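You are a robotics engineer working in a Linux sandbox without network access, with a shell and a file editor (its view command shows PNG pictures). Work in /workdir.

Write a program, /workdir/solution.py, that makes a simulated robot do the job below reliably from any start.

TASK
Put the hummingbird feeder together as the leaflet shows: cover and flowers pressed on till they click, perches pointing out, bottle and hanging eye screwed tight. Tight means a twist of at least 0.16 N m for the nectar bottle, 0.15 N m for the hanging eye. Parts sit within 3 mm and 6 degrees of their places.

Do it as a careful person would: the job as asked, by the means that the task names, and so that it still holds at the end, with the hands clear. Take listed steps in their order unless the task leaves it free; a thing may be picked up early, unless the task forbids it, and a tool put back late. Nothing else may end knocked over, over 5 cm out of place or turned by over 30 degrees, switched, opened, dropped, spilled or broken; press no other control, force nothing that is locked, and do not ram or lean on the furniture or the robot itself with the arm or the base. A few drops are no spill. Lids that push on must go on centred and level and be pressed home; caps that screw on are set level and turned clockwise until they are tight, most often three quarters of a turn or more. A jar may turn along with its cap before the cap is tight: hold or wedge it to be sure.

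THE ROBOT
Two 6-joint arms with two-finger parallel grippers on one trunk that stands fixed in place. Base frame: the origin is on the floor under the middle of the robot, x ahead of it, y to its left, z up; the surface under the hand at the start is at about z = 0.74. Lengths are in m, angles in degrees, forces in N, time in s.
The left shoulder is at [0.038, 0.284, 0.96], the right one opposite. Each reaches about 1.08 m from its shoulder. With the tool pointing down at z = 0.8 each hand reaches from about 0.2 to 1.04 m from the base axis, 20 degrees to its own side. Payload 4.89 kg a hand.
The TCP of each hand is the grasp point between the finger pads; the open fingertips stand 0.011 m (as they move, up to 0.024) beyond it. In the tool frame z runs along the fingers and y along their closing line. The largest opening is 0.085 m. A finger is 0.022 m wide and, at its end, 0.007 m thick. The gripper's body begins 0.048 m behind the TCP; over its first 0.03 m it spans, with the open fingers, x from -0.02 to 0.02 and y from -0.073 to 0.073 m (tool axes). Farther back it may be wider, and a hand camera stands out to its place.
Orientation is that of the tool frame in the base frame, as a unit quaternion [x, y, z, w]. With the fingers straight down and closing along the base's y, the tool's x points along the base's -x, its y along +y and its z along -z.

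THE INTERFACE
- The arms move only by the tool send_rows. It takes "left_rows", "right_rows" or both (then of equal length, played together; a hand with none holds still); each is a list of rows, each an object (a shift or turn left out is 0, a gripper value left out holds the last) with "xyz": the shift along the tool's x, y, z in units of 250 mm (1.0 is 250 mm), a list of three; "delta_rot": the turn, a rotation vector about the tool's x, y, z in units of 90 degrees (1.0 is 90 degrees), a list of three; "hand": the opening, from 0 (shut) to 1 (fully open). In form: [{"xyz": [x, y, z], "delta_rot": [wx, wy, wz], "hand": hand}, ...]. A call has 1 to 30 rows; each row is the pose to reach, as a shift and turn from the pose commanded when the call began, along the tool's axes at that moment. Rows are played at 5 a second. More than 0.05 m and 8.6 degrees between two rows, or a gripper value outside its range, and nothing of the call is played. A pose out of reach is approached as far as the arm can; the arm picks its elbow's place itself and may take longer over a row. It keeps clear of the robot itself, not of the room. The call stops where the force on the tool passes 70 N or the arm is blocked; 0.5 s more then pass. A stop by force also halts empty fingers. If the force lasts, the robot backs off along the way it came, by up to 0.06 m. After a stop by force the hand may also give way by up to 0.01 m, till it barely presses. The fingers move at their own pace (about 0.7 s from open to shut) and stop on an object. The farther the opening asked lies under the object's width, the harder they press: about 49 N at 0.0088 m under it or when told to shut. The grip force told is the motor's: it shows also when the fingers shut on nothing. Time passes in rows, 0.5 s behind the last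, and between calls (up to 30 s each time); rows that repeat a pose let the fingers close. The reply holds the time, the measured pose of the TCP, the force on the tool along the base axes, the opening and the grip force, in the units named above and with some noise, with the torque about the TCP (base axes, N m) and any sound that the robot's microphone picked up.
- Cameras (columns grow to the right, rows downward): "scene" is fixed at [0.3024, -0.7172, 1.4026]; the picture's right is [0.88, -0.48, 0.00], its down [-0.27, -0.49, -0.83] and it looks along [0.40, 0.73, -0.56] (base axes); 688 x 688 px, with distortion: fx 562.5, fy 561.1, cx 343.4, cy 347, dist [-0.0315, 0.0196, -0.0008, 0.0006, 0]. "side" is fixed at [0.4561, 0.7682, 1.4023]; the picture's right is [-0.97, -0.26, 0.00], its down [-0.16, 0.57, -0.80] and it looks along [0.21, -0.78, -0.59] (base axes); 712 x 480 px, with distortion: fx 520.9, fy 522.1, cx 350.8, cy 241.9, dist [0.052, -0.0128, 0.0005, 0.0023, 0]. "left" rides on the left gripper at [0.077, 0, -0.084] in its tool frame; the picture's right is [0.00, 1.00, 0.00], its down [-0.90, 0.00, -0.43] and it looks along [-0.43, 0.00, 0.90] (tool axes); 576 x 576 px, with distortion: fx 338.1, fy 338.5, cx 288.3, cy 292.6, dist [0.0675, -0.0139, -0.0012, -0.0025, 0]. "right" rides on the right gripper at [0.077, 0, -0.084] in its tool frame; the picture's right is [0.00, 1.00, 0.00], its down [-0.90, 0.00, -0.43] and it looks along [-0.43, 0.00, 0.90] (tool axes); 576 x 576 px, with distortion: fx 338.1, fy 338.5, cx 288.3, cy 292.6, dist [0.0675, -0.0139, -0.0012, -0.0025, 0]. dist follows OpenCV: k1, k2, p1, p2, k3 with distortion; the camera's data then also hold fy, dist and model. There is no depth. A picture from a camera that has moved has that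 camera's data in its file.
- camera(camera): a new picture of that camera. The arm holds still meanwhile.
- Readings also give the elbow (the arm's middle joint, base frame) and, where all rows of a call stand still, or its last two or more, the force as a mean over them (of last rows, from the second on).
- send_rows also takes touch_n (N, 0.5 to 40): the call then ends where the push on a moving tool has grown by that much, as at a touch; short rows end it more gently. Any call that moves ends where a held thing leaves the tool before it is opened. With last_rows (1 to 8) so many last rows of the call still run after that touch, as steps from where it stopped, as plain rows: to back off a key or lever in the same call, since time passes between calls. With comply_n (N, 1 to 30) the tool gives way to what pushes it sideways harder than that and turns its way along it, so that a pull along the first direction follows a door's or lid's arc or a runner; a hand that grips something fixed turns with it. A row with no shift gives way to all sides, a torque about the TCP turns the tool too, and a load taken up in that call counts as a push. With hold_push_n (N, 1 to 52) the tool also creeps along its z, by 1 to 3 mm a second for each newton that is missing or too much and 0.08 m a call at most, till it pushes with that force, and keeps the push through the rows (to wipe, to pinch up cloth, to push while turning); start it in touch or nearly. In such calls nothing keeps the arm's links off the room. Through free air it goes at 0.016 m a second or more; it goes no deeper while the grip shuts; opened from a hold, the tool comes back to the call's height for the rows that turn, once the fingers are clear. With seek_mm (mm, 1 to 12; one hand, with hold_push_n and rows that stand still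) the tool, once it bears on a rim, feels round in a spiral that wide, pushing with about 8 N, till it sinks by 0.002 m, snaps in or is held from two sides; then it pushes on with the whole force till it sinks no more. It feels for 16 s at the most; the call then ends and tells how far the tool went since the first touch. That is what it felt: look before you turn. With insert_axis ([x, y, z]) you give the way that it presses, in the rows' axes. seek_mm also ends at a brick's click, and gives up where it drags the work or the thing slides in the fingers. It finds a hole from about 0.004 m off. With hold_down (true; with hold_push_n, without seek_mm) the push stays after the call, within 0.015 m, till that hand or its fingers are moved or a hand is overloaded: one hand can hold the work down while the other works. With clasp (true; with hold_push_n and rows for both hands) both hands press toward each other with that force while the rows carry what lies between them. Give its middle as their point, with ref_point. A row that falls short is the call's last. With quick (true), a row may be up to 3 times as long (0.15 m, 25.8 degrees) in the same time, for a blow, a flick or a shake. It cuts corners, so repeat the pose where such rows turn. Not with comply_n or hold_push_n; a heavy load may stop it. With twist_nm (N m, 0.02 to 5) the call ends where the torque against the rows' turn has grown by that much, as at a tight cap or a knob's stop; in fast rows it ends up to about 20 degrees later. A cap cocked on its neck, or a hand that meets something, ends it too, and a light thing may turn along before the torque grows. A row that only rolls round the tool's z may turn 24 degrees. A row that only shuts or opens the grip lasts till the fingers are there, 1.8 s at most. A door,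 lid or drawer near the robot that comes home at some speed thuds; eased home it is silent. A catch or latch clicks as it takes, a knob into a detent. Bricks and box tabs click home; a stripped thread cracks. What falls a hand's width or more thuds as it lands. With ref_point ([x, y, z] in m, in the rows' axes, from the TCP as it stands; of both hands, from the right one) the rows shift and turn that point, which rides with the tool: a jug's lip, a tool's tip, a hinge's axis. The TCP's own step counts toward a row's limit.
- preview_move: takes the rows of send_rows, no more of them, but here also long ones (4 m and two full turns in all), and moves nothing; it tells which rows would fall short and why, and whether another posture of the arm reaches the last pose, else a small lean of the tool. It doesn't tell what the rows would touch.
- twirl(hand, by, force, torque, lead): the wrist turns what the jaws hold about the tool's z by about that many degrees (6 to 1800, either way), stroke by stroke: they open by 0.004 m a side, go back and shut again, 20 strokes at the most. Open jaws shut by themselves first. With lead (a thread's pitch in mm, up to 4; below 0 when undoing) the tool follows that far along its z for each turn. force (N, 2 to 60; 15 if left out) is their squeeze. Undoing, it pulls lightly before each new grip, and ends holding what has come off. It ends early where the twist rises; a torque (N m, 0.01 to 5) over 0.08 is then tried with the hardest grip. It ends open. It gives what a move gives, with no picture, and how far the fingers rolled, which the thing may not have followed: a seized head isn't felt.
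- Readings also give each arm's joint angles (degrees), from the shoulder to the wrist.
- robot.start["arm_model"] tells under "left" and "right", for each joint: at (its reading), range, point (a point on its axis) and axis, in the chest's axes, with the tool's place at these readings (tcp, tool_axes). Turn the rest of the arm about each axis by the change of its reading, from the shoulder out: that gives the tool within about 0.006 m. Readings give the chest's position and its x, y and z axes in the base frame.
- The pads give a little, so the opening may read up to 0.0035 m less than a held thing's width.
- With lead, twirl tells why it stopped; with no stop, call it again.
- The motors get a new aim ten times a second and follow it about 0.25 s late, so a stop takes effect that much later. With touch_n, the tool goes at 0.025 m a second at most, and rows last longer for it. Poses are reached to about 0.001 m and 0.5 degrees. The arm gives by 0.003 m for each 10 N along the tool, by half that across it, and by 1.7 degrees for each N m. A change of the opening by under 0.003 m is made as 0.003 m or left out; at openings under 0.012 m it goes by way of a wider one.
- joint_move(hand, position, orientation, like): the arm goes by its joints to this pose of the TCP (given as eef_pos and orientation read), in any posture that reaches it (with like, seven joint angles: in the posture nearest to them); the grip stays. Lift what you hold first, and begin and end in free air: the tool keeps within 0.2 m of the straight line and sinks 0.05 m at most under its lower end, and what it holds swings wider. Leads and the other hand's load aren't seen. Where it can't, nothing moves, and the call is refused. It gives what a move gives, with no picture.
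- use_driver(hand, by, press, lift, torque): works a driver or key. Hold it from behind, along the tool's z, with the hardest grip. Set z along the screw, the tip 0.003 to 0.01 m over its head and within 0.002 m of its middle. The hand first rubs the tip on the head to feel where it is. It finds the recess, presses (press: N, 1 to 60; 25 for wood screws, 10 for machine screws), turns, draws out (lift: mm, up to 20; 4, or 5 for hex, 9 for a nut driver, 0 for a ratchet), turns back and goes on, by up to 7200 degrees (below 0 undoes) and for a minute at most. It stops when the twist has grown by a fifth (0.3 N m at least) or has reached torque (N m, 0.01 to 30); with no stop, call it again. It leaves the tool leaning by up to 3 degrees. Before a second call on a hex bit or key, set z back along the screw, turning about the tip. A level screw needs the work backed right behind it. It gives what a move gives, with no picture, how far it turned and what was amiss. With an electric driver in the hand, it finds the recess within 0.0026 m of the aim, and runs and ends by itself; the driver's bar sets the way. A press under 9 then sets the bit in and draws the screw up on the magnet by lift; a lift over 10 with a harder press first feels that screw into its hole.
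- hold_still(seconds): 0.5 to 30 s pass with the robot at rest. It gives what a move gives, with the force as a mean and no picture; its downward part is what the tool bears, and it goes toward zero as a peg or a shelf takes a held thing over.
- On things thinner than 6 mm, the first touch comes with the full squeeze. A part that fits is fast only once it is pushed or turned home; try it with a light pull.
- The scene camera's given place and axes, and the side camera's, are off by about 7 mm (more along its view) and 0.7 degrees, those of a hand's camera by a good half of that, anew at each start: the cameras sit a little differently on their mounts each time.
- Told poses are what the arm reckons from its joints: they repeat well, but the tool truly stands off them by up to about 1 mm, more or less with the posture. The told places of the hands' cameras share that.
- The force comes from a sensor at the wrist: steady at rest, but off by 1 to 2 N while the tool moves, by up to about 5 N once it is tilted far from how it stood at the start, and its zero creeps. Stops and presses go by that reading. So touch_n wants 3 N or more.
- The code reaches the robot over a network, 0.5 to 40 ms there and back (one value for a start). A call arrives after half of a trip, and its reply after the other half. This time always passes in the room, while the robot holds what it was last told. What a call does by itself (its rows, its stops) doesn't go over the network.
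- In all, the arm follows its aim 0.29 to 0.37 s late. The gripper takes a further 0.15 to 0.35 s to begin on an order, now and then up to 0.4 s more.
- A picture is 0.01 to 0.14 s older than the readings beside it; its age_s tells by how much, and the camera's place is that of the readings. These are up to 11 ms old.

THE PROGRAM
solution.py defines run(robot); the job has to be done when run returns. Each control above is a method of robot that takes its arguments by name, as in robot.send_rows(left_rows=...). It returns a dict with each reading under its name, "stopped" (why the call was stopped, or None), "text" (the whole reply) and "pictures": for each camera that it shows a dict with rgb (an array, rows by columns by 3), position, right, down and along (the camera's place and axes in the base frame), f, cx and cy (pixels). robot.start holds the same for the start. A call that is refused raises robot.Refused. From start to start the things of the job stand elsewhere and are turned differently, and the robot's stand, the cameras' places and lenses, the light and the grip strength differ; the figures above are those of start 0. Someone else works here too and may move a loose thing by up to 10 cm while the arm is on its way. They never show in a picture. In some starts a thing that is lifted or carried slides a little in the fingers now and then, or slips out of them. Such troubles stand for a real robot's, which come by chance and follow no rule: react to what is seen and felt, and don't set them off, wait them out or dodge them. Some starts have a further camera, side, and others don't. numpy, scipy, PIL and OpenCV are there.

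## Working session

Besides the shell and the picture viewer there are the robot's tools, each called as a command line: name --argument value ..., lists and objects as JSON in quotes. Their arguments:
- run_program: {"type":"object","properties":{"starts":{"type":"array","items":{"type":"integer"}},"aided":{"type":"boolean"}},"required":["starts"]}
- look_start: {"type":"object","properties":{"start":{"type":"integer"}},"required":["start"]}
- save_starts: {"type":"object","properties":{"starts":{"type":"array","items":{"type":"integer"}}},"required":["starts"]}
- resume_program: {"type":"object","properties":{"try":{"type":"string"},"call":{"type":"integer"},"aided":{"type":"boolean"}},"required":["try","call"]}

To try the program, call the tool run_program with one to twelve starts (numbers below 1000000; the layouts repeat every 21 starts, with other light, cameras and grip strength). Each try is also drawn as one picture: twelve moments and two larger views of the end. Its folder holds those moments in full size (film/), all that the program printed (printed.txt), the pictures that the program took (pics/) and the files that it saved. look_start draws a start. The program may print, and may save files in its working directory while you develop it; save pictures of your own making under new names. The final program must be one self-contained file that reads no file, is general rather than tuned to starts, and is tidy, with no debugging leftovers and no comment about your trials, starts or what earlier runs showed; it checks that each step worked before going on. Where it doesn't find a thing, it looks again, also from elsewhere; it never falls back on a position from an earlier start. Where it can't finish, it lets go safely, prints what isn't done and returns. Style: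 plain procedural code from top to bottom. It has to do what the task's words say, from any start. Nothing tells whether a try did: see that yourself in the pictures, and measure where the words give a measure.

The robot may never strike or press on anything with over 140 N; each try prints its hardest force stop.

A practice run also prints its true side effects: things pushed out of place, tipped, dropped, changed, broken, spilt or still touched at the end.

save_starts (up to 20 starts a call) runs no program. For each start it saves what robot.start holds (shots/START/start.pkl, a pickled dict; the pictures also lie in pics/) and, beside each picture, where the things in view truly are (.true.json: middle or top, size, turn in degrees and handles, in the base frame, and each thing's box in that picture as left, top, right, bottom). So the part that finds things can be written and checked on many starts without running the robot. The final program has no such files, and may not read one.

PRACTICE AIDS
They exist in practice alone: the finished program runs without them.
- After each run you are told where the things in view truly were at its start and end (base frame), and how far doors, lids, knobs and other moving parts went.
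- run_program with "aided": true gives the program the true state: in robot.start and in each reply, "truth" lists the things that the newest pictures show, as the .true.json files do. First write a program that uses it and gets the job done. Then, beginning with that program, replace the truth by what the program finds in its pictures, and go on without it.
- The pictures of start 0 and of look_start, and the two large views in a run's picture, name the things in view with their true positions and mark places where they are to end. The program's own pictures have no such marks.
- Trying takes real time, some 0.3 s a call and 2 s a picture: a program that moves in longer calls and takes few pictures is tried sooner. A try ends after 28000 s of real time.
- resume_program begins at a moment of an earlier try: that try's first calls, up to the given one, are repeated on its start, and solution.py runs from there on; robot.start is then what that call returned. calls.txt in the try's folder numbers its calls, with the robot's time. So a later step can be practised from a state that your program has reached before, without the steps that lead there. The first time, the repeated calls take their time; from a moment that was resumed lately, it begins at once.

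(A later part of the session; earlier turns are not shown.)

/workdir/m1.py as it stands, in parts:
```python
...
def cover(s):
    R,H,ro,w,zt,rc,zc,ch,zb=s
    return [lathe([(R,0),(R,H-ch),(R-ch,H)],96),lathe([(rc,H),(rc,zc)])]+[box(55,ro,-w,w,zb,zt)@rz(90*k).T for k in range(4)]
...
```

run_program --starts '[631,632,635,636,637,640,642,645,648,630,650,643]'

```text
start 631: the program ran to its end; ended at 884 s after 433 calls; force stops 0; side effects: none; picture: runs/065_start631/film.png
truly, at the start (base frame, m): nectar basin middle [0.874, -0.023, 0.754], turned -148.0 degrees; perch middle [0.752, 0.176, 0.754], turned -101.0 degrees; perch middle [0.719, 0.085, 0.754], turned 73.0 degrees; perch middle [0.696, 0.309, 0.754], turned 69.0 degrees; perch middle [0.723, 0.394, 0.754], turned -18.0 degrees; ant moat middle [0.929, -0.337, 0.748], turned 45.0 degrees; feeder cover middle [0.909, 0.184, 0.754], turned 25.0 degrees; feeding flower middle [0.813, -0.21, 0.751], turned 52.0 degrees; feeding flower middle [0.588, -0.19, 0.751], turned 48.0 degrees; feeding flower middle [0.992, -0.071, 0.751], turned 20.0 degrees; feeding flower middle [0.819, -0.277, 0.751], turned -98.0 degrees; nectar bottle middle [0.71, -0.035, 0.768], turned -119.0 degrees; hanging eye middle [0.847, -0.152, 0.747], turned 68.0 degrees; flower holder middle [0.755, -0.215, 0.747], turned -90.0 degrees
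truly, at the end (base frame, m): nectar basin middle [0.551, 0.154, 0.754], turned -126.0 degrees; perch middle [0.496, 0.223, 0.772], turned 129.0 degrees; perch middle [0.621, 0.209, 0.772], turned 39.0 degrees; perch middle [0.482, 0.098, 0.772], turned -141.0 degrees; perch middle [0.607, 0.084, 0.772], turned -51.0 degrees; ant moat middle [0.552, 0.154, 0.892], turned 89.0 degrees; feeder cover middle [0.551, 0.154, 0.773], turned 39.0 degrees; feeding flower middle [0.516, 0.126, 0.775], turned 85.0 degrees; feeding flower middle [0.586, 0.182, 0.775], turned 86.0 degrees; feeding flower middle [0.523, 0.189, 0.775], turned -142.0 degrees; feeding flower middle [0.579, 0.118, 0.775], turned -57.0 degrees; nectar bottle middle [0.551, 0.154, 0.834], turned -104.0 degrees; hanging eye middle [0.551, 0.154, 0.91], turned 150.0 degrees
The bottle is tight, with 0.29 N m after 2.0 turns.
The eye is tight, with 0.26 N m after 4.0 turns.
The feeder is put together.

start 632: the program ran to its end; ended at 856 s after 443 calls; force stops 0; side effects: none; picture: runs/065_start632/film.png
truly, at the start (base frame, m): nectar basin middle [0.878, -0.037, 0.754], turned -88.0 degrees; perch middle [0.591, 0.003, 0.754], turned -26.0 degrees; perch middle [0.808, 0.291, 0.754], turned -175.0 degrees; perch middle [0.553, 0.25, 0.754], turned -68.0 degrees; perch middle [0.614, 0.131, 0.754], turned -71.0 degrees; ant moat middle [0.877, -0.417, 0.748], turned -170.0 degrees; feeder cover middle [0.831, 0.155, 0.754], turned -79.0 degrees; feeding flower middle [0.829, -0.253, 0.751], turned -64.0 degrees; feeding flower middle [0.782, 0.031, 0.751], turned -56.0 degrees; feeding flower middle [0.696, 0.039, 0.751], turned -143.0 degrees; feeding flower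 middle [0.774, -0.444, 0.751], turned 145.0 degrees; nectar bottle middle [0.999, -0.17, 0.768], turned -5.0 degrees; hanging eye middle [0.839, -0.172, 0.747], turned 81.0 degrees; flower holder middle [0.755, -0.265, 0.747], turned -90.0 degrees
truly, at the end (base frame, m): nectar basin middle [0.561, -0.166, 0.754], turned -83.0 degrees; perch middle [0.609, -0.241, 0.772], turned -57.0 degrees; perch middle [0.513, -0.091, 0.772], turned 123.0 degrees; perch middle [0.486, -0.214, 0.772], turned -147.0 degrees; perch middle [0.636, -0.118, 0.772], turned 33.0 degrees; ant moat middle [0.562, -0.166, 0.892], turned -138.0 degrees; feeder cover middle [0.561, -0.166, 0.773], turned -147.0 degrees; feeding flower middle [0.586, -0.204, 0.775], turned -40.0 degrees; feeding flower middle [0.599, -0.142, 0.775], turned -77.0 degrees; feeding flower middle [0.537, -0.128, 0.775], turned -156.0 degrees; feeding flower middle [0.523, -0.191, 0.775], turned 177.0 degrees; nectar bottle middle [0.561, -0.166, 0.834], turned -94.0 degrees; hanging eye middle [0.561, -0.166, 0.91], turned 112.0 degrees
The bottle is tight, with 0.27 N m after 2.0 turns.
The eye is tight, with 0.26 N m after 4.0 turns.
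The feeder is put together.

start 635: the program ran to its end; ended at 890 s after 432 calls; force stops 0; side effects: none; picture: runs/065_start635/film.png
truly, at the start (base frame, m): nectar basin middle [0.959, -0.031, 0.754], turned 5.0 degrees; perch middle [0.771, 0.006, 0.754], turned 175.0 degrees; perch middle [0.767, 0.33, 0.754], turned -6.0 degrees; perch middle [0.649, 0.13, 0.754], turned -133.0 degrees; perch middle [0.865, 0.367, 0.754], turned -63.0 degrees; ant moat middle [0.847, -0.246, 0.748], turned 105.0 degrees; feeder cover middle [0.882, 0.179, 0.754], turned 107.0 degrees; feeding flower middle [0.861, -0.031, 0.751], turned 111.0 degrees; feeding flower middle [0.955, -0.247, 0.751], turned 16.0 degrees; feeding flower middle [0.802, -0.082, 0.751], turned -142.0 degrees; feeding flower middle [0.628, -0.148, 0.751], turned 16.0 degrees; nectar bottle middle [0.787, -0.445, 0.768], turned 97.0 degrees; hanging eye middle [0.92, -0.312, 0.747], turned 178.0 degrees; flower holder middle [0.73, -0.233, 0.747], turned -77.0 degrees
truly, at the end (base frame, m): nectar basin middle [0.561, -0.01, 0.754], turned 0.0 degrees; perch middle [0.55, 0.078, 0.772], turned 98.0 degrees; perch middle [0.649, 0.002, 0.772], turned 8.0 degrees; perch middle [0.573, -0.098, 0.772], turned -82.0 degrees; perch middle [0.473, -0.022, 0.772], turned -172.0 degrees; ant moat middle [0.561, -0.01, 0.892], turned 125.0 degrees; feeder cover middle [0.561, -0.01, 0.773], turned 98.0 degrees; feeding flower middle [0.516, -0.016, 0.775], turned 140.0 degrees; feeding flower middle [0.606, -0.004, 0.775], turned 38.0 degrees; feeding flower middle [0.555, 0.035, 0.775], turned -124.0 degrees; feeding flower middle [0.567, -0.055, 0.775], turned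 23.0 degrees; nectar bottle middle [0.561, -0.01, 0.834], turned 23.0 degrees; hanging eye middle [0.561, -0.01, 0.91], turned 129.0 degrees
The bottle is tight, with 0.27 N m after 2.0 turns.
The eye is tight, with 0.27 N m after 4.0 turns.
The feeder is put together.

start 636: the program ran to its end; ended at 868 s after 440 calls; force stops 0; side effects: none; picture: runs/065_start636/film.png
truly, at the start (base frame, m): nectar basin middle [0.849, -0.067, 0.754], turned 102.0 degrees; perch middle [0.635, -0.056, 0.754], turned -14.0 degrees; perch middle [0.991, -0.009, 0.754], turned -98.0 degrees; perch middle [0.944, 0.12, 0.754], turned -29.0 degrees; perch middle [0.728, 0.218, 0.754], turned 22.0 degrees; ant moat middle [0.632, -0.306, 0.748], turned 174.0 degrees; feeder cover middle [0.874, 0.364, 0.754], turned 69.0 degrees; feeding flower middle [0.958, -0.399, 0.751], turned 176.0 degrees; feeding flower middle [0.956, -0.114, 0.751], turned 99.0 degrees; feeding flower middle [0.633, -0.141, 0.751], turned -13.0 degrees; feeding flower middle [0.698, -0.033, 0.751], turned 110.0 degrees; nectar bottle middle [0.842, 0.069, 0.768], turned -81.0 degrees; hanging eye middle [0.86, -0.441, 0.747], turned -65.0 degrees; flower holder middle [0.755, -0.265, 0.747], turned -90.0 degrees; bottle holder middle [0.94, -0.21, 0.753], turned -90.0 degrees
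truly, at the end (base frame, m): nectar basin middle [0.586, 0.105, 0.754], turned 134.0 degrees; perch middle [0.672, 0.081, 0.772], turned -16.0 degrees; perch middle [0.5, 0.13, 0.772], turned 164.0 degrees; perch middle [0.61, 0.191, 0.772], turned 74.0 degrees; perch middle [0.562, 0.02, 0.772], turned -106.0 degrees; ant moat middle [0.586, 0.106, 0.892], turned -157.0 degrees; feeder cover middle [0.586, 0.105, 0.773], turned 74.0 degrees; feeding flower middle [0.629, 0.093, 0.775], turned -146.0 degrees; feeding flower middle [0.598, 0.149, 0.775], turned 130.0 degrees; feeding flower middle [0.543, 0.118, 0.775], turned 2.0 degrees; feeding flower middle [0.574, 0.062, 0.775], turned 116.0 degrees; nectar bottle middle [0.586, 0.105, 0.834], turned -94.0 degrees; hanging eye middle [0.586, 0.105, 0.91], turned -40.0 degrees
The bottle is tight, with 0.26 N m after 2.0 turns.
The eye is tight, with 0.26 N m after 4.0 turns.
The feeder is put together.

start 637: the program ran to its end; ended at 990 s after 503 calls; force stops 0; side effects: none; picture: runs/065_start637/film.png
truly, at the start (base frame, m): nectar basin middle [0.767, -0.067, 0.754], turned -143.0 degrees; perch middle [0.651, 0.21, 0.754], turned 31.0 degrees; perch middle [0.717, 0.124, 0.754], turned -101.0 degrees; perch middle [0.704, 0.355, 0.754], turned 75.0 degrees; perch middle [0.976, 0.383, 0.754], turned 96.0 degrees; ant moat middle [0.882, -0.373, 0.748], turned -76.0 degrees; feeder cover middle [0.913, 0.168, 0.754], turned 102.0 degrees; feeding flower middle [1.008, 0.016, 0.751], turned 149.0 degrees; feeding flower middle [0.617, -0.036, 0.751], turned 12.0 degrees; feeding flower middle [0.601, -0.399, 0.751], turned 98.0 degrees; feeding flower middle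 [0.819, -0.302, 0.751], turned 1.0 degrees; nectar bottle middle [1.01, -0.06, 0.768], turned -138.0 degrees; hanging eye middle [0.969, -0.352, 0.747], turned 155.0 degrees; flower holder middle [0.755, -0.265, 0.747], turned -90.0 degrees
truly, at the end (base frame, m): nectar basin middle [0.564, -0.183, 0.754], turned -144.0 degrees; perch middle [0.638, -0.134, 0.772], turned 33.0 degrees; perch middle [0.489, -0.231, 0.772], turned -147.0 degrees; perch middle [0.612, -0.257, 0.772], turned -57.0 degrees; perch middle [0.515, -0.108, 0.772], turned 123.0 degrees; ant moat middle [0.564, -0.182, 0.892], turned -64.0 degrees; feeder cover middle [0.564, -0.183, 0.773], turned 33.0 degrees; feeding flower middle [0.526, -0.207, 0.775], turned -162.0 degrees; feeding flower middle [0.601, -0.158, 0.775], turned 5.0 degrees; feeding flower middle [0.588, -0.22, 0.775], turned 103.0 degrees; feeding flower middle [0.539, -0.145, 0.775], turned 19.0 degrees; nectar bottle middle [0.564, -0.183, 0.834], turned -36.0 degrees; hanging eye middle [0.564, -0.183, 0.91], turned 113.0 degrees
The cover has slipped out of the hand.
The flower has slipped out of the hand.
The bottle is tight, with 0.26 N m after 2.0 turns.
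The eye is tight, with 0.28 N m after 4.0 turns.
The feeder is put together.

start 640: the program ran to its end; ended at 895 s after 455 calls; force stops 0; side effects: none; picture: runs/065_start640/film.png
truly, at the start (base frame, m): nectar basin middle [0.764, 0.047, 0.754], turned 39.0 degrees; perch middle [0.612, 0.122, 0.754], turned 166.0 degrees; perch middle [0.641, 0.243, 0.754], turned -161.0 degrees; perch middle [0.614, 0.346, 0.754], turned -133.0 degrees; perch middle [0.73, 0.49, 0.754], turned 28.0 degrees; ant moat middle [0.918, -0.236, 0.748], turned 40.0 degrees; feeder cover middle [0.885, 0.284, 0.754], turned -38.0 degrees; feeding flower middle [0.67, -0.223, 0.751], turned 101.0 degrees; feeding flower middle [0.691, -0.103, 0.751], turned -70.0 degrees; feeding flower middle [0.84, -0.086, 0.751], turned 46.0 degrees; feeding flower middle [0.884, -0.001, 0.751], turned 151.0 degrees; nectar bottle middle [0.784, -0.337, 0.768], turned -133.0 degrees; hanging eye middle [0.96, 0.123, 0.747], turned 131.0 degrees; flower holder middle [0.755, -0.165, 0.747], turned -90.0 degrees; bottle holder middle [0.94, -0.11, 0.753], turned -90.0 degrees
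truly, at the end (base frame, m): nectar basin middle [0.561, -0.031, 0.754], turned 50.0 degrees; perch middle [0.526, 0.05, 0.772], turned 113.0 degrees; perch middle [0.48, -0.066, 0.772], turned -157.0 degrees; perch middle [0.643, 0.003, 0.772], turned 23.0 degrees; perch middle [0.596, -0.113, 0.772], turned -67.0 degrees; ant moat middle [0.561, -0.031, 0.892], turned 61.0 degrees; feeder cover middle [0.561, -0.031, 0.773], turned -67.0 degrees; feeding flower middle [0.544, 0.01, 0.775], turned 110.0 degrees; feeding flower middle [0.579, -0.073, 0.775], turned -63.0 degrees; feeding flower middle [0.603, -0.014, 0.775], turned 69.0 degrees; feeding flower middle [0.52, -0.049, 0.775], turned 122.0 degrees; nectar bottle middle [0.561, -0.031, 0.834], turned -119.0 degrees; hanging eye middle [0.561, -0.031, 0.91], turned 136.0 degrees
The bottle is tight, with 0.27 N m after 2.0 turns.
The eye is tight, with 0.26 N m after 4.0 turns.
The feeder is put together.

start 642: the program ran to its end; ended at 948 s after 484 calls; force stops 0; side effects: none; picture: runs/065_start642/film.png
truly, at the start (base frame, m): nectar basin middle [0.791, -0.021, 0.754], turned 97.0 degrees; perch middle [0.565, 0.049, 0.754], turned -45.0 degrees; perch middle [0.748, 0.271, 0.754], turned -31.0 degrees; perch middle [0.762, 0.391, 0.754], turned -69.0 degrees; perch middle [0.631, 0.322, 0.754], turned 21.0 degrees; ant moat middle [0.96, 0.0, 0.748], turned -169.0 degrees; feeder cover middle [0.91, 0.202, 0.754], turned -61.0 degrees; feeding flower middle [0.674, -0.349, 0.751], turned -157.0 degrees; feeding flower middle [0.69, -0.152, 0.751], turned 80.0 degrees; feeding flower middle [0.79, -0.339, 0.751], turned 155.0 degrees; feeding flower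 middle [0.595, -0.232, 0.751], turned -137.0 degrees; nectar bottle middle [0.939, -0.236, 0.768], turned -18.0 degrees; hanging eye middle [0.844, -0.148, 0.747], turned -135.0 degrees; flower holder middle [0.755, -0.215, 0.747], turned -90.0 degrees
truly, at the end (base frame, m): nectar basin middle [0.753, 0.034, 0.754], turned 105.0 degrees; perch middle [0.807, -0.037, 0.772], turned -53.0 degrees; perch middle [0.824, 0.088, 0.772], turned 37.0 degrees; perch middle [0.7, 0.105, 0.772], turned 127.0 degrees; perch middle [0.682, -0.019, 0.772], turned -143.0 degrees; ant moat middle [0.753, 0.034, 0.892], turned -152.0 degrees; feeder cover middle [0.753, 0.034, 0.773], turned -53.0 degrees; feeding flower middle [0.789, 0.061, 0.775], turned -121.0 degrees; feeding flower middle [0.78, -0.002, 0.775], turned 95.0 degrees; feeding flower middle [0.717, 0.007, 0.775], turned -178.0 degrees; feeding flower middle [0.726, 0.07, 0.775], turned -38.0 degrees; nectar bottle middle [0.753, 0.034, 0.834], turned 71.0 degrees; hanging eye middle [0.753, 0.034, 0.91], turned 140.0 degrees
The bottle is tight, with 0.26 N m after 2.0 turns.
The eye is tight, with 0.28 N m after 4.0 turns.
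The feeder is put together.

start 645: the program ran to its end; ended at 950 s after 491 calls; force stops 0; side effects: none; picture: runs/065_start645/film.png
truly, at the start (base frame, m): nectar basin middle [0.909, 0.002, 0.754], turned 178.0 degrees; perch middle [0.777, -0.086, 0.754], turned 103.0 degrees; perch middle [0.776, 0.401, 0.754], turned 67.0 degrees; perch middle [0.602, 0.19, 0.754], turned -113.0 degrees; perch middle [0.632, 0.103, 0.754], turned -6.0 degrees; ant moat middle [0.975, -0.375, 0.748], turned 99.0 degrees; feeder cover middle [0.889, 0.261, 0.754], turned -104.0 degrees; feeding flower middle [0.784, -0.006, 0.751], turned -15.0 degrees; feeding flower middle [0.776, 0.056, 0.751], turned -12.0 degrees; feeding flower middle [0.683, -0.038, 0.751], turned 175.0 degrees; feeding flower middle [0.728, -0.009, 0.751], turned -8.0 degrees; nectar bottle middle [0.897, -0.219, 0.772], turned 113.0 degrees; hanging eye middle [0.83, -0.21, 0.747], turned -75.0 degrees; flower holder middle [0.755, -0.265, 0.747], turned -90.0 degrees
truly, at the end (base frame, m): nectar basin middle [0.562, -0.151, 0.754], turned 78.0 degrees; perch middle [0.568, -0.062, 0.772], turned 86.0 degrees; perch middle [0.556, -0.24, 0.772], turned -94.0 degrees; perch middle [0.473, -0.145, 0.772], turned 176.0 degrees; perch middle [0.651, -0.157, 0.772], turned -4.0 degrees; ant moat middle [0.562, -0.151, 0.892], turned 124.0 degrees; feeder cover middle [0.562, -0.151, 0.773], turned -94.0 degrees; feeding flower middle [0.565, -0.106, 0.775], turned -2.0 degrees; feeding flower middle [0.607, -0.154, 0.775], turned -16.0 degrees; feeding flower middle [0.517, -0.148, 0.775], turned -174.0 degrees; feeding flower middle [0.559, -0.196, 0.775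], turned -17.0 degrees; nectar bottle middle [0.562, -0.151, 0.834], turned -94.0 degrees; hanging eye middle [0.562, -0.151, 0.91], turned 119.0 degrees
The perch has slipped out of the hand.
The bottle has slipped out of the hand.
The bottle is tight, with 0.27 N m after 2.0 turns.
The eye is tight, with 0.27 N m after 4.0 turns.
The feeder is put together.

start 648: the program ran to its end; ended at 955 s after 450 calls; force stops 0; side effects: none; picture: runs/065_start648/film.png
truly, at the start (base frame, m): nectar basin middle [0.801, 0.063, 0.754], turned -83.0 degrees; perch middle [0.916, 0.428, 0.754], turned 34.0 degrees; perch middle [0.644, 0.139, 0.754], turned 11.0 degrees; perch middle [0.683, 0.328, 0.754], turned 178.0 degrees; perch middle [0.84, 0.382, 0.754], turned -73.0 degrees; ant moat middle [0.662, 0.008, 0.748], turned 118.0 degrees; feeder cover middle [0.913, 0.25, 0.754], turned -82.0 degrees; feeding flower middle [0.933, -0.283, 0.751], turned -143.0 degrees; feeding flower middle [0.989, -0.249, 0.751], turned -70.0 degrees; feeding flower middle [0.861, -0.118, 0.751], turned 21.0 degrees; feeding flower middle [0.867, -0.05, 0.751], turned -102.0 degrees; nectar bottle middle [0.973, -0.024, 0.768], turned -7.0 degrees; hanging eye middle [0.645, -0.152, 0.747], turned 141.0 degrees; flower holder middle [0.755, -0.165, 0.747], turned -90.0 degrees
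truly, at the end (base frame, m): nectar basin middle [0.78, 0.121, 0.754], turned -79.0 degrees; perch middle [0.862, 0.156, 0.772], turned 23.0 degrees; perch middle [0.815, 0.039, 0.772], turned -67.0 degrees; perch middle [0.746, 0.203, 0.772], turned 113.0 degrees; perch middle [0.699, 0.086, 0.772], turned -157.0 degrees; ant moat middle [0.781, 0.12, 0.892], turned 123.0 degrees; feeder cover middle [0.78, 0.121, 0.773], turned -67.0 degrees; feeding flower middle [0.763, 0.162, 0.775], turned -133.0 degrees; feeding flower middle [0.822, 0.139, 0.775], turned -49.0 degrees; feeding flower middle [0.739, 0.103, 0.775], turned 39.0 degrees; feeding flower middle [0.798, 0.08, 0.775], turned -92.0 degrees; nectar bottle middle [0.78, 0.121, 0.834], turned -119.0 degrees; hanging eye middle [0.78, 0.121, 0.91], turned 148.0 degrees
The bottle is tight, with 0.27 N m after 2.0 turns.
The eye is tight, with 0.27 N m after 4.0 turns.
The feeder is put together.

start 630: the program ran to its end; ended at 880 s after 442 calls; force stops 0; side effects: none; picture: runs/065_start630/film.png
truly, at the start (base frame, m): nectar basin middle [0.715, -0.027, 0.754], turned 3.0 degrees; perch middle [0.617, -0.163, 0.754], turned -125.0 degrees; perch middle [0.692, 0.08, 0.754], turned -19.0 degrees; perch middle [0.587, 0.345, 0.754], turned 158.0 degrees; perch middle [0.886, 0.312, 0.754], turned 180.0 degrees; ant moat middle [0.903, 0.077, 0.748], turned 119.0 degrees; feeder cover middle [0.737, 0.212, 0.754], turned -87.0 degrees; feeding flower middle [0.861, -0.089, 0.751], turned 107.0 degrees; feeding flower middle [0.869, -0.311, 0.751], turned 94.0 degrees; feeding flower middle [0.843, -0.37, 0.751], turned 21.0 degrees; feeding flower middle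 [0.649, -0.23, 0.751], turned 84.0 degrees; nectar bottle middle [0.897, -0.245, 0.768], turned -68.0 degrees; hanging eye middle [0.843, -0.156, 0.747], turned 140.0 degrees; flower holder middle [0.755, -0.265, 0.747], turned -90.0 degrees
truly, at the end (base frame, m): nectar basin middle [0.56, -0.011, 0.754], turned 8.0 degrees; perch middle [0.646, -0.033, 0.772], turned -14.0 degrees; perch middle [0.538, -0.097, 0.772], turned -104.0 degrees; perch middle [0.583, 0.075, 0.772], turned 76.0 degrees; perch middle [0.474, 0.012, 0.772], turned 166.0 degrees; ant moat middle [0.561, -0.011, 0.892], turned 109.0 degrees; feeder cover middle [0.56, -0.011, 0.773], turned -104.0 degrees; feeding flower middle [0.517, 0.0, 0.775], turned 134.0 degrees; feeding flower middle [0.549, -0.054, 0.775], turned 118.0 degrees; feeding flower middle [0.572, 0.033, 0.775], turned 61.0 degrees; feeding flower middle [0.604, -0.022, 0.775], turned 24.0 degrees; nectar bottle middle [0.56, -0.011, 0.834], turned -114.0 degrees; hanging eye middle [0.56, -0.011, 0.91], turned 120.0 degrees
The flower has slipped out of the hand.
The bottle is tight, with 0.27 N m after 2.0 turns.
The eye is tight, with 0.28 N m after 4.0 turns.
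The feeder is put together.

start 650: the program ran to its end; ended at 1030 s after 490 calls; force stops 0; side effects: none; picture: runs/065_start650/film.png
truly, at the start (base frame, m): nectar basin middle [0.86, -0.096, 0.754], turned -88.0 degrees; perch middle [0.696, -0.092, 0.754], turned -42.0 degrees; perch middle [0.887, 0.339, 0.754], turned 151.0 degrees; perch middle [0.768, 0.279, 0.754], turned 48.0 degrees; perch middle [0.768, 0.39, 0.754], turned 170.0 degrees; ant moat middle [0.996, -0.062, 0.748], turned -74.0 degrees; feeder cover middle [0.9, 0.115, 0.754], turned -92.0 degrees; feeding flower middle [0.79, -0.279, 0.751], turned 78.0 degrees; feeding flower middle [0.773, -0.457, 0.751], turned 162.0 degrees; feeding flower middle [1.035, -0.131, 0.751], turned -55.0 degrees; feeding flower middle [0.762, -0.053, 0.751], turned -46.0 degrees; nectar bottle middle [0.631, -0.269, 0.768], turned 11.0 degrees; hanging eye middle [0.962, -0.365, 0.747], turned 54.0 degrees; flower holder middle [0.705, -0.255, 0.747], turned -86.0 degrees; bottle holder middle [0.94, -0.21, 0.753], turned -90.0 degrees
truly, at the end (base frame, m): nectar basin middle [0.61, 0.06, 0.754], turned -75.0 degrees; perch middle [0.699, 0.055, 0.772], turned -3.0 degrees; perch middle [0.521, 0.064, 0.772], turned 177.0 degrees; perch middle [0.606, -0.029, 0.772], turned -93.0 degrees; perch middle [0.615, 0.149, 0.772], turned 87.0 degrees; ant moat middle [0.61, 0.06, 0.892], turned 142.0 degrees; feeder cover middle [0.61, 0.06, 0.773], turned -93.0 degrees; feeding flower middle [0.608, 0.015, 0.775], turned 114.0 degrees; feeding flower middle [0.565, 0.062, 0.775], turned -144.0 degrees; feeding flower middle [0.613, 0.105, 0.775], turned -176.0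 degrees; feeding flower middle [0.655, 0.057, 0.775], turned -30.0 degrees; nectar bottle middle [0.61, 0.06, 0.834], turned 64.0 degrees; hanging eye middle [0.61, 0.06, 0.91], turned -45.0 degrees
The cover has slipped out of the hand.
The perch has slipped out of the hand.
The bottle is tight, with 0.27 N m after 2.0 turns.
The eye is tight, with 0.27 N m after 4.0 turns.
The feeder is put together.

start 643: the program ran to its end; ended at 840 s after 441 calls; force stops 0; side effects: none; picture: runs/065_start643/film.png
truly, at the start (base frame, m): nectar basin middle [0.88, 0.018, 0.754], turned -65.0 degrees; perch middle [0.631, 0.317, 0.754], turned 24.0 degrees; perch middle [0.734, 0.318, 0.754], turned -95.0 degrees; perch middle [0.994, 0.408, 0.754], turned -62.0 degrees; perch middle [0.727, 0.121, 0.754], turned 133.0 degrees; ant moat middle [0.702, -0.033, 0.748], turned 64.0 degrees; feeder cover middle [0.888, 0.228, 0.754], turned -40.0 degrees; feeding flower middle [0.911, -0.116, 0.751], turned 102.0 degrees; feeding flower middle [0.94, -0.414, 0.75], turned 19.0 degrees; feeding flower middle [0.856, -0.152, 0.751], turned 119.0 degrees; feeding flower middle [0.86, -0.097, 0.751], turned 31.0 degrees; nectar bottle middle [0.958, -0.338, 0.768], turned -87.0 degrees; hanging eye middle [0.733, -0.374, 0.747], turned 28.0 degrees; flower holder middle [0.755, -0.215, 0.747], turned -90.0 degrees; bottle holder middle [0.931, -0.22, 0.753], turned -83.0 degrees
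truly, at the end (base frame, m): nectar basin middle [0.565, -0.18, 0.754], turned -63.0 degrees; perch middle [0.635, -0.235, 0.772], turned -38.0 degrees; perch middle [0.51, -0.25, 0.772], turned -128.0 degrees; perch middle [0.621, -0.111, 0.772], turned 52.0 degrees; perch middle [0.495, -0.125, 0.772], turned 142.0 degrees; ant moat middle [0.565, -0.18, 0.892], turned 44.0 degrees; feeder cover middle [0.565, -0.18, 0.773], turned -38.0 degrees; feeding flower middle [0.53, -0.152, 0.775], turned 123.0 degrees; feeding flower middle [0.593, -0.145, 0.775], turned 99.0 degrees; feeding flower middle [0.6, -0.208, 0.775], turned 122.0 degrees; feeding flower middle [0.537, -0.215, 0.775], turned 35.0 degrees; nectar bottle middle [0.565, -0.18, 0.834], turned 24.0 degrees; hanging eye middle [0.565, -0.18, 0.91], turned 113.0 degrees
The bottle is tight, with 0.27 N m after 2.0 turns.
The eye is tight, with 0.26 N m after 4.0 turns.
The feeder is put together.
```

```bash
cd /workdir && cmp solution.py final_b.py && echo same; ls runs/065_start637 runs/065_start637/film; for d in runs/065_*; do echo "== $d"; cat $d/printed.txt; done
```

```text
same
runs/065_start637:
calls.txt
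film
film.png
pics
printed.txt
solution.py

runs/065_start637/film:
00_0s.png
01_48s.png
02_85s.png
03_129s.png
04_189s.png
05_238s.png
06_335s.png
07_419s.png
08_580s.png
09_799s.png
10_887s.png
11_990s.png
== runs/065_start630
The flower has slipped out of the hand.
The bottle is tight, with 0.27 N m after 2.0 turns.
The eye is tight, with 0.28 N m after 4.0 turns.
The feeder is put together.
== runs/065_start631
The bottle is tight, with 0.29 N m after 2.0 turns.
The eye is tight, with 0.26 N m after 4.0 turns.
The feeder is put together.
== runs/065_start632
The bottle is tight, with 0.27 N m after 2.0 turns.
The eye is tight, with 0.26 N m after 4.0 turns.
The feeder is put together.
== runs/065_start635
The bottle is tight, with 0.27 N m after 2.0 turns.
The eye is tight, with 0.27 N m after 4.0 turns.
The feeder is put together.
== runs/065_start636
The bottle is tight, with 0.26 N m after 2.0 turns.
The eye is tight, with 0.26 N m after 4.0 turns.
The feeder is put together.
== runs/065_start637
The cover has slipped out of the hand.
The flower has slipped out of the hand.
The bottle is tight, with 0.26 N m after 2.0 turns.
The eye is tight, with 0.28 N m after 4.0 turns.
The feeder is put together.
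== runs/065_start640
The bottle is tight, with 0.27 N m after 2.0 turns.
The eye is tight, with 0.26 N m after 4.0 turns.
The feeder is put together.
== runs/065_start642
The bottle is tight, with 0.26 N m after 2.0 turns.
The eye is tight, with 0.28 N m after 4.0 turns.
The feeder is put together.
== runs/065_start643
The bottle is tight, with 0.27 N m after 2.0 turns.
The eye is tight, with 0.26 N m after 4.0 turns.
The feeder is put together.
== runs/065_start645
The perch has slipped out of the hand.
The bottle has slipped out of the hand.
The bottle is tight, with 0.27 N m after 2.0 turns.
The eye is tight, with 0.27 N m after 4.0 turns.
The feeder is put together.
== runs/065_start648
The bottle is tight, with 0.27 N m after 2.0 turns.
The eye is tight, with 0.27 N m after 4.0 turns.
The feeder is put together.
== runs/065_start650
The cover has slipped out of the hand.
The perch has slipped out of the hand.
The bottle is tight, with 0.27 N m after 2.0 turns.
The eye is tight, with 0.27 N m after 4.0 turns.
The feeder is put together.
```

View /workdir/runs/065_start645/film.png

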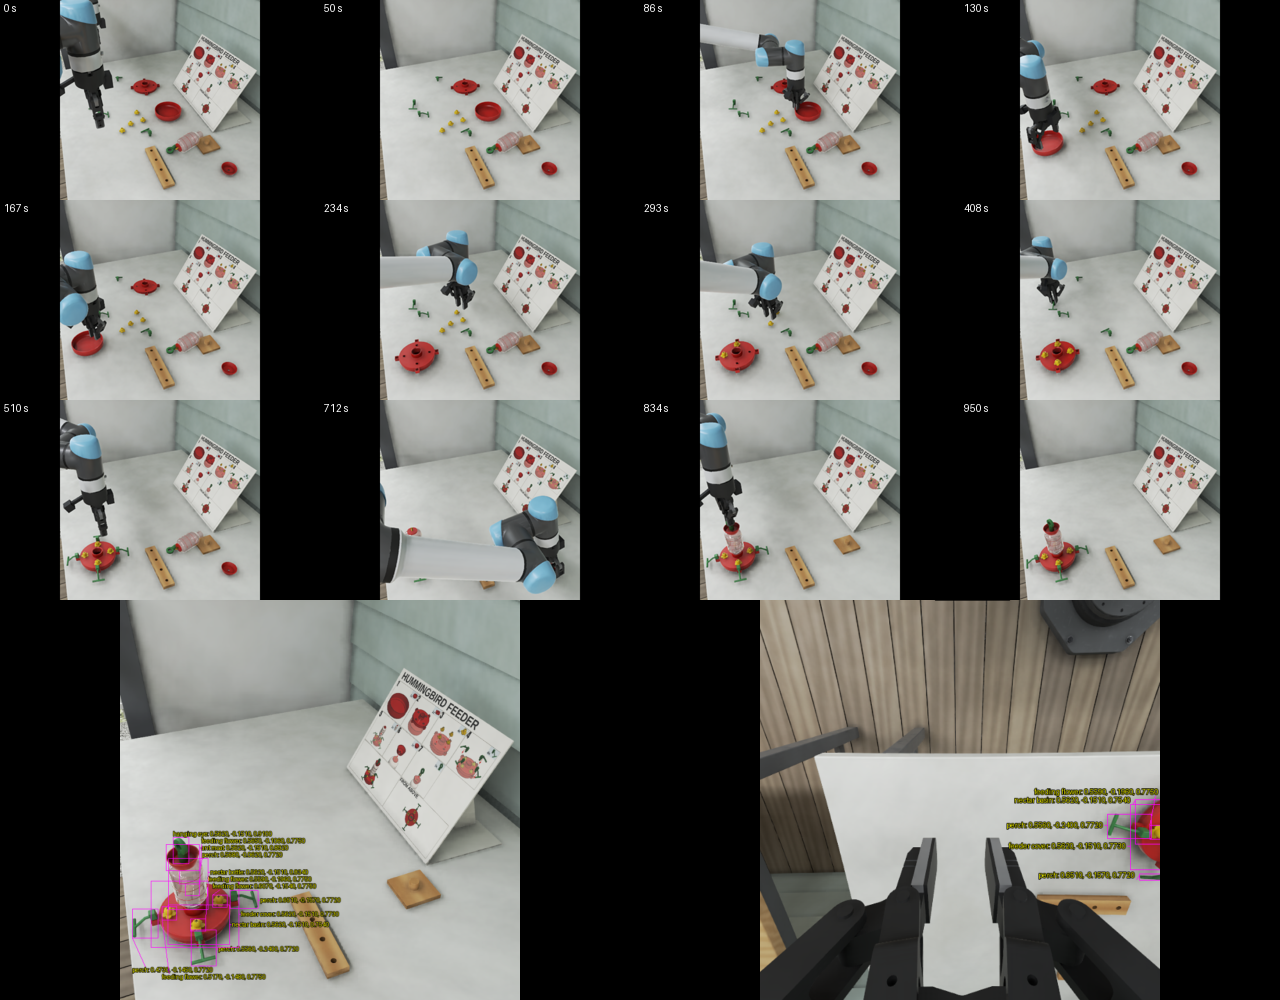

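View /workdir/runs/065_start650/film.png

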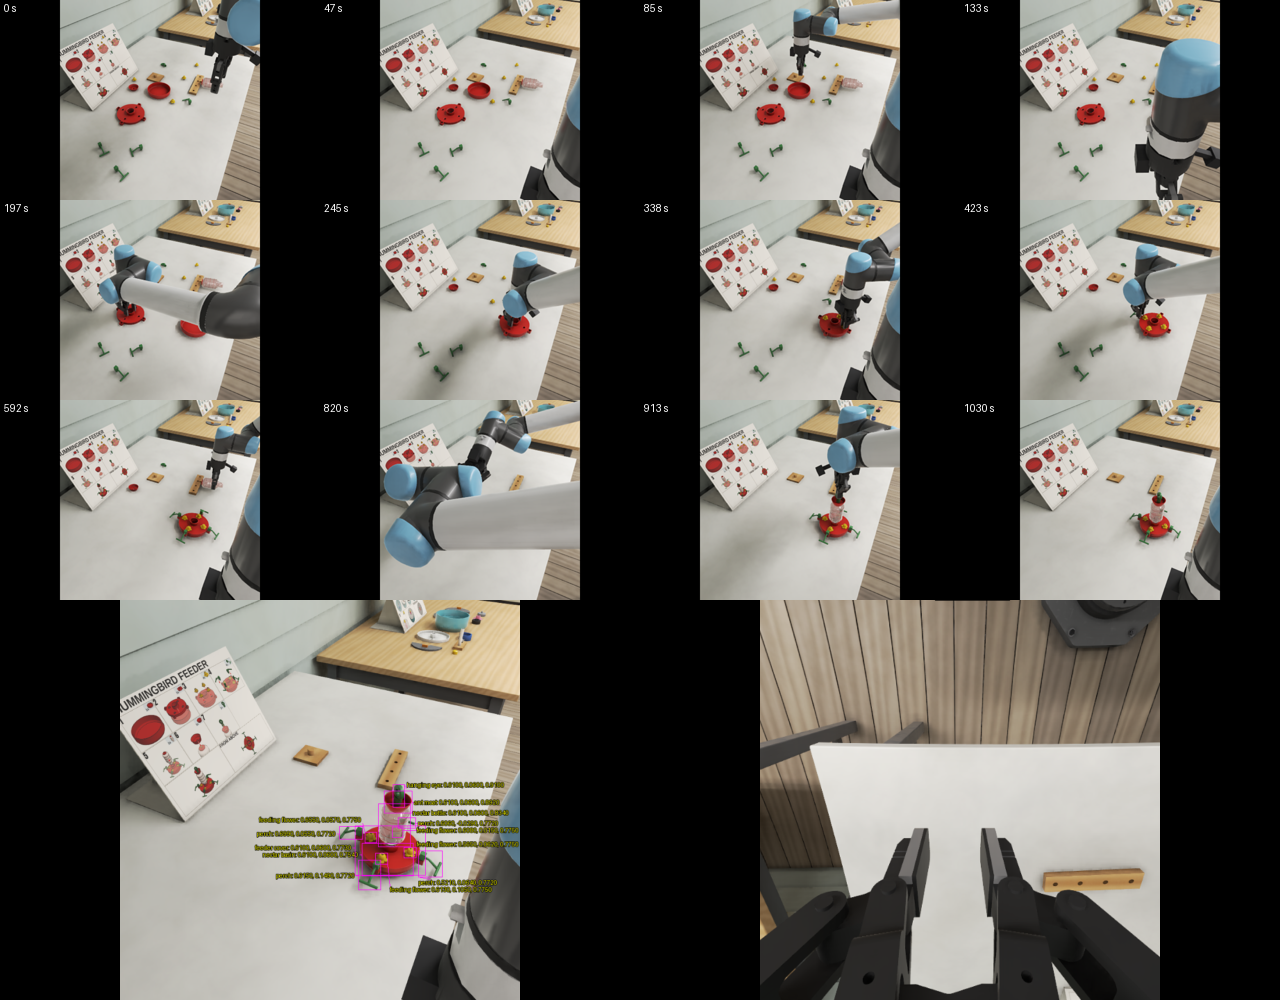

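```bash
cd /workdir && cat > /tmp/chk.py <<'EOF'
import numpy as np
# basin, cover(+yaw), perches(+yaw), flowers, bottle, moat, eye as told at the end of each try (mm)
T = {
631: ((551,154),(551,154,39),[(496,223,129),(621,209,39),(482,98,-141),(607,84,-51)],[(516,126),(586,182),(523,189),(579,118)],(551,154),(552,154),(551,154)),
632: ((561,-166),(561,-166,-147),[(609,-241,-57),(513,-91,123),(486,-214,-147),(636,-118,33)],[(586,-204),(599,-142),(537,-128),(523,-191)],(561,-166),(562,-166),(561,-166)),
635: ((561,-10),(561,-10,98),[(550,78,98),(649,2,8),(573,-98,-82),(473,-22,-172)],[(516,-16),(606,-4),(555,35),(567,-55)],(561,-10),(561,-10),(561,-10)),
636: ((586,105),(586,105,74),[(672,81,-16),(500,130,164),(610,191,74),(562,20,-106)],[(629,93),(598,149),(543,118),(574,62)],(586,105),(586,106),(586,105)),
637: ((564,-183),(564,-183,33),[(638,-134,33),(489,-231,-147),(612,-257,-57),(515,-108,123)],[(526,-207),(601,-158),(588,-220),(539,-145)],(564,-183),(564,-182),(564,-183)),
640: ((561,-31),(561,-31,-67),[(526,50,113),(480,-66,-157),(643,3,23),(596,-113,-67)],[(544,10),(579,-73),(603,-14),(520,-49)],(561,-31),(561,-31),(561,-31)),
642: ((753,34),(753,34,-53),[(807,-37,-53),(824,88,37),(700,105,127),(682,-19,-143)],[(789,61),(780,-2),(717,7),(726,70)],(753,34),(753,34),(753,34)),
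645: ((562,-151),(562,-151,-94),[(568,-62,86),(556,-240,-94),(473,-145,176),(651,-157,-4)],[(565,-106),(607,-154),(517,-148),(559,-196)],(562,-151),(562,-151),(562,-151)),
648: ((780,121),(780,121,-67),[(862,156,23),(815,39,-67),(746,203,113),(699,86,-157)],[(763,162),(822,139),(739,103),(798,80)],(780,121),(781,120),(780,121)),
630: ((560,-11),(560,-11,-104),[(646,-33,-14),(538,-97,-104),(583,75,76),(474,12,166)],[(517,0),(549,-54),(572,33),(604,-22)],(560,-11),(561,-11),(560,-11)),
650: ((610,60),(610,60,-93),[(699,55,-3),(521,64,177),(606,-29,-93),(615,149,87)],[(608,15),(565,62),(613,105),(655,57)],(610,60),(610,60),(610,60)),
643: ((565,-180),(565,-180,-38),[(635,-235,-38),(510,-250,-128),(621,-111,52),(495,-125,142)],[(530,-152),(593,-145),(600,-208),(537,-215)],(565,-180),(565,-180),(565,-180)),
}
for s,(b,c,ps,fs,bo,mo,ey) in T.items():
    b=np.array(b,float); dirs=np.array([[np.cos(a),np.sin(a)] for a in np.radians(c[2]+90*np.arange(4))])
    pe=max(np.linalg.norm(np.array(p[:2])-b-89*dirs,axis=1).min() for p in ps)
    fe=max(np.linalg.norm(np.array(f)-b-45*dirs,axis=1).min() for f in fs)
    ya=max(abs((np.degrees(np.arctan2(p[1]-b[1],p[0]-b[0]))-p[2]+180)%360-180) for p in ps)
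    ax=max(np.linalg.norm(np.array(q[:2])-b) for q in (c,bo,mo,ey))
    print(s,f"perch {pe:.1f} mm, yaw {ya:.1f} deg, flower {fe:.1f} mm, stack {ax:.1f} mm")
EOF
python /tmp/chk.py; ls; grep -l -i -E "tilt|tipped|lean" runs/*/printed.txt | tail -12; grep -h -i -E "heard|thud" runs/065_*/calls.txt | head; head -5 runs/065_start645/calls.txt | cut -c1-200
```

```text
631 perch 1.3 mm, yaw 0.8 deg, flower 1.1 mm, stack 1.0 mm
632 perch 0.6 mm, yaw 0.4 deg, flower 0.6 mm, stack 1.0 mm
635 perch 1.4 mm, yaw 0.9 deg, flower 0.5 mm, stack 0.0 mm
636 perch 0.8 mm, yaw 0.4 deg, flower 0.8 mm, stack 1.0 mm
637 perch 0.8 mm, yaw 0.5 deg, flower 0.9 mm, stack 1.0 mm
640 perch 1.0 mm, yaw 0.5 deg, flower 0.8 mm, stack 0.0 mm
642 perch 0.6 mm, yaw 0.3 deg, flower 0.1 mm, stack 0.0 mm
645 perch 0.3 mm, yaw 0.1 deg, flower 0.2 mm, stack 0.0 mm
648 perch 1.0 mm, yaw 0.5 deg, flower 0.7 mm, stack 1.4 mm
630 perch 1.5 mm, yaw 1.0 deg, flower 1.2 mm, stack 1.0 mm
650 perch 0.7 mm, yaw 0.4 deg, flower 0.6 mm, stack 0.0 mm
643 perch 1.7 mm, yaw 1.1 deg, flower 0.5 mm, stack 0.0 mm
all.txt
build.sh
c1.py
c2.py
cl.py
core.py
dbg.py
e1.py
e10.py
e11.py
e12.py
e13.py
e14.py
e15.py
e16.py
e17.py
e18.py
e2.py
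e3.py
e4.py
e5.py
e6.py
e7.py
e8.py
e9.py
ed.py
f1.py
final_a.py
final_b.py
k1.py
k2.py
lg.sh
lib0.py
m1.py
m2.py
m3.py
m4.py
mont.py
o1.txt
o2.txt
p1.py
p2.py
p3.py
pics
q.py
q2.py
q3.py
r1.py
r2.py
r3.py
r4.py
r5.py
r6.pkl
r6.py
r7.py
r8.py
r9.py
rows31.py
rp.py
rp2.py
runs
shots
show.py
solution.py
src
src_bak1
src_bak2
src_bak3
src_bak4
src_bak5
src_bak6
start0
t.py
t1.py
t5.py
tr.py
v
v1.py
v2.py
v3.py
v4.py
vis0.py
x1.py
x10.py
x11.py
x2.py
x3.py
x4.py
x5.py
x6.py
x7.py
x8.py
x9.py
runs/022_start0/printed.txt
runs/023_start0/printed.txt
runs/024_start1/printed.txt
runs/024_start2/printed.txt
runs/025_start1/printed.txt
runs/025_start2/printed.txt
runs/026_start1/printed.txt
runs/026_start2/printed.txt
runs/026_start3/printed.txt
runs/026_start4/printed.txt
runs/035_start17/printed.txt
runs/046_start45/printed.txt
1 2.8 s send_rows
2 4.2 s send_rows
3 4.2 s camera
4 6.9 s send_rows
5 7.0 s camera
```

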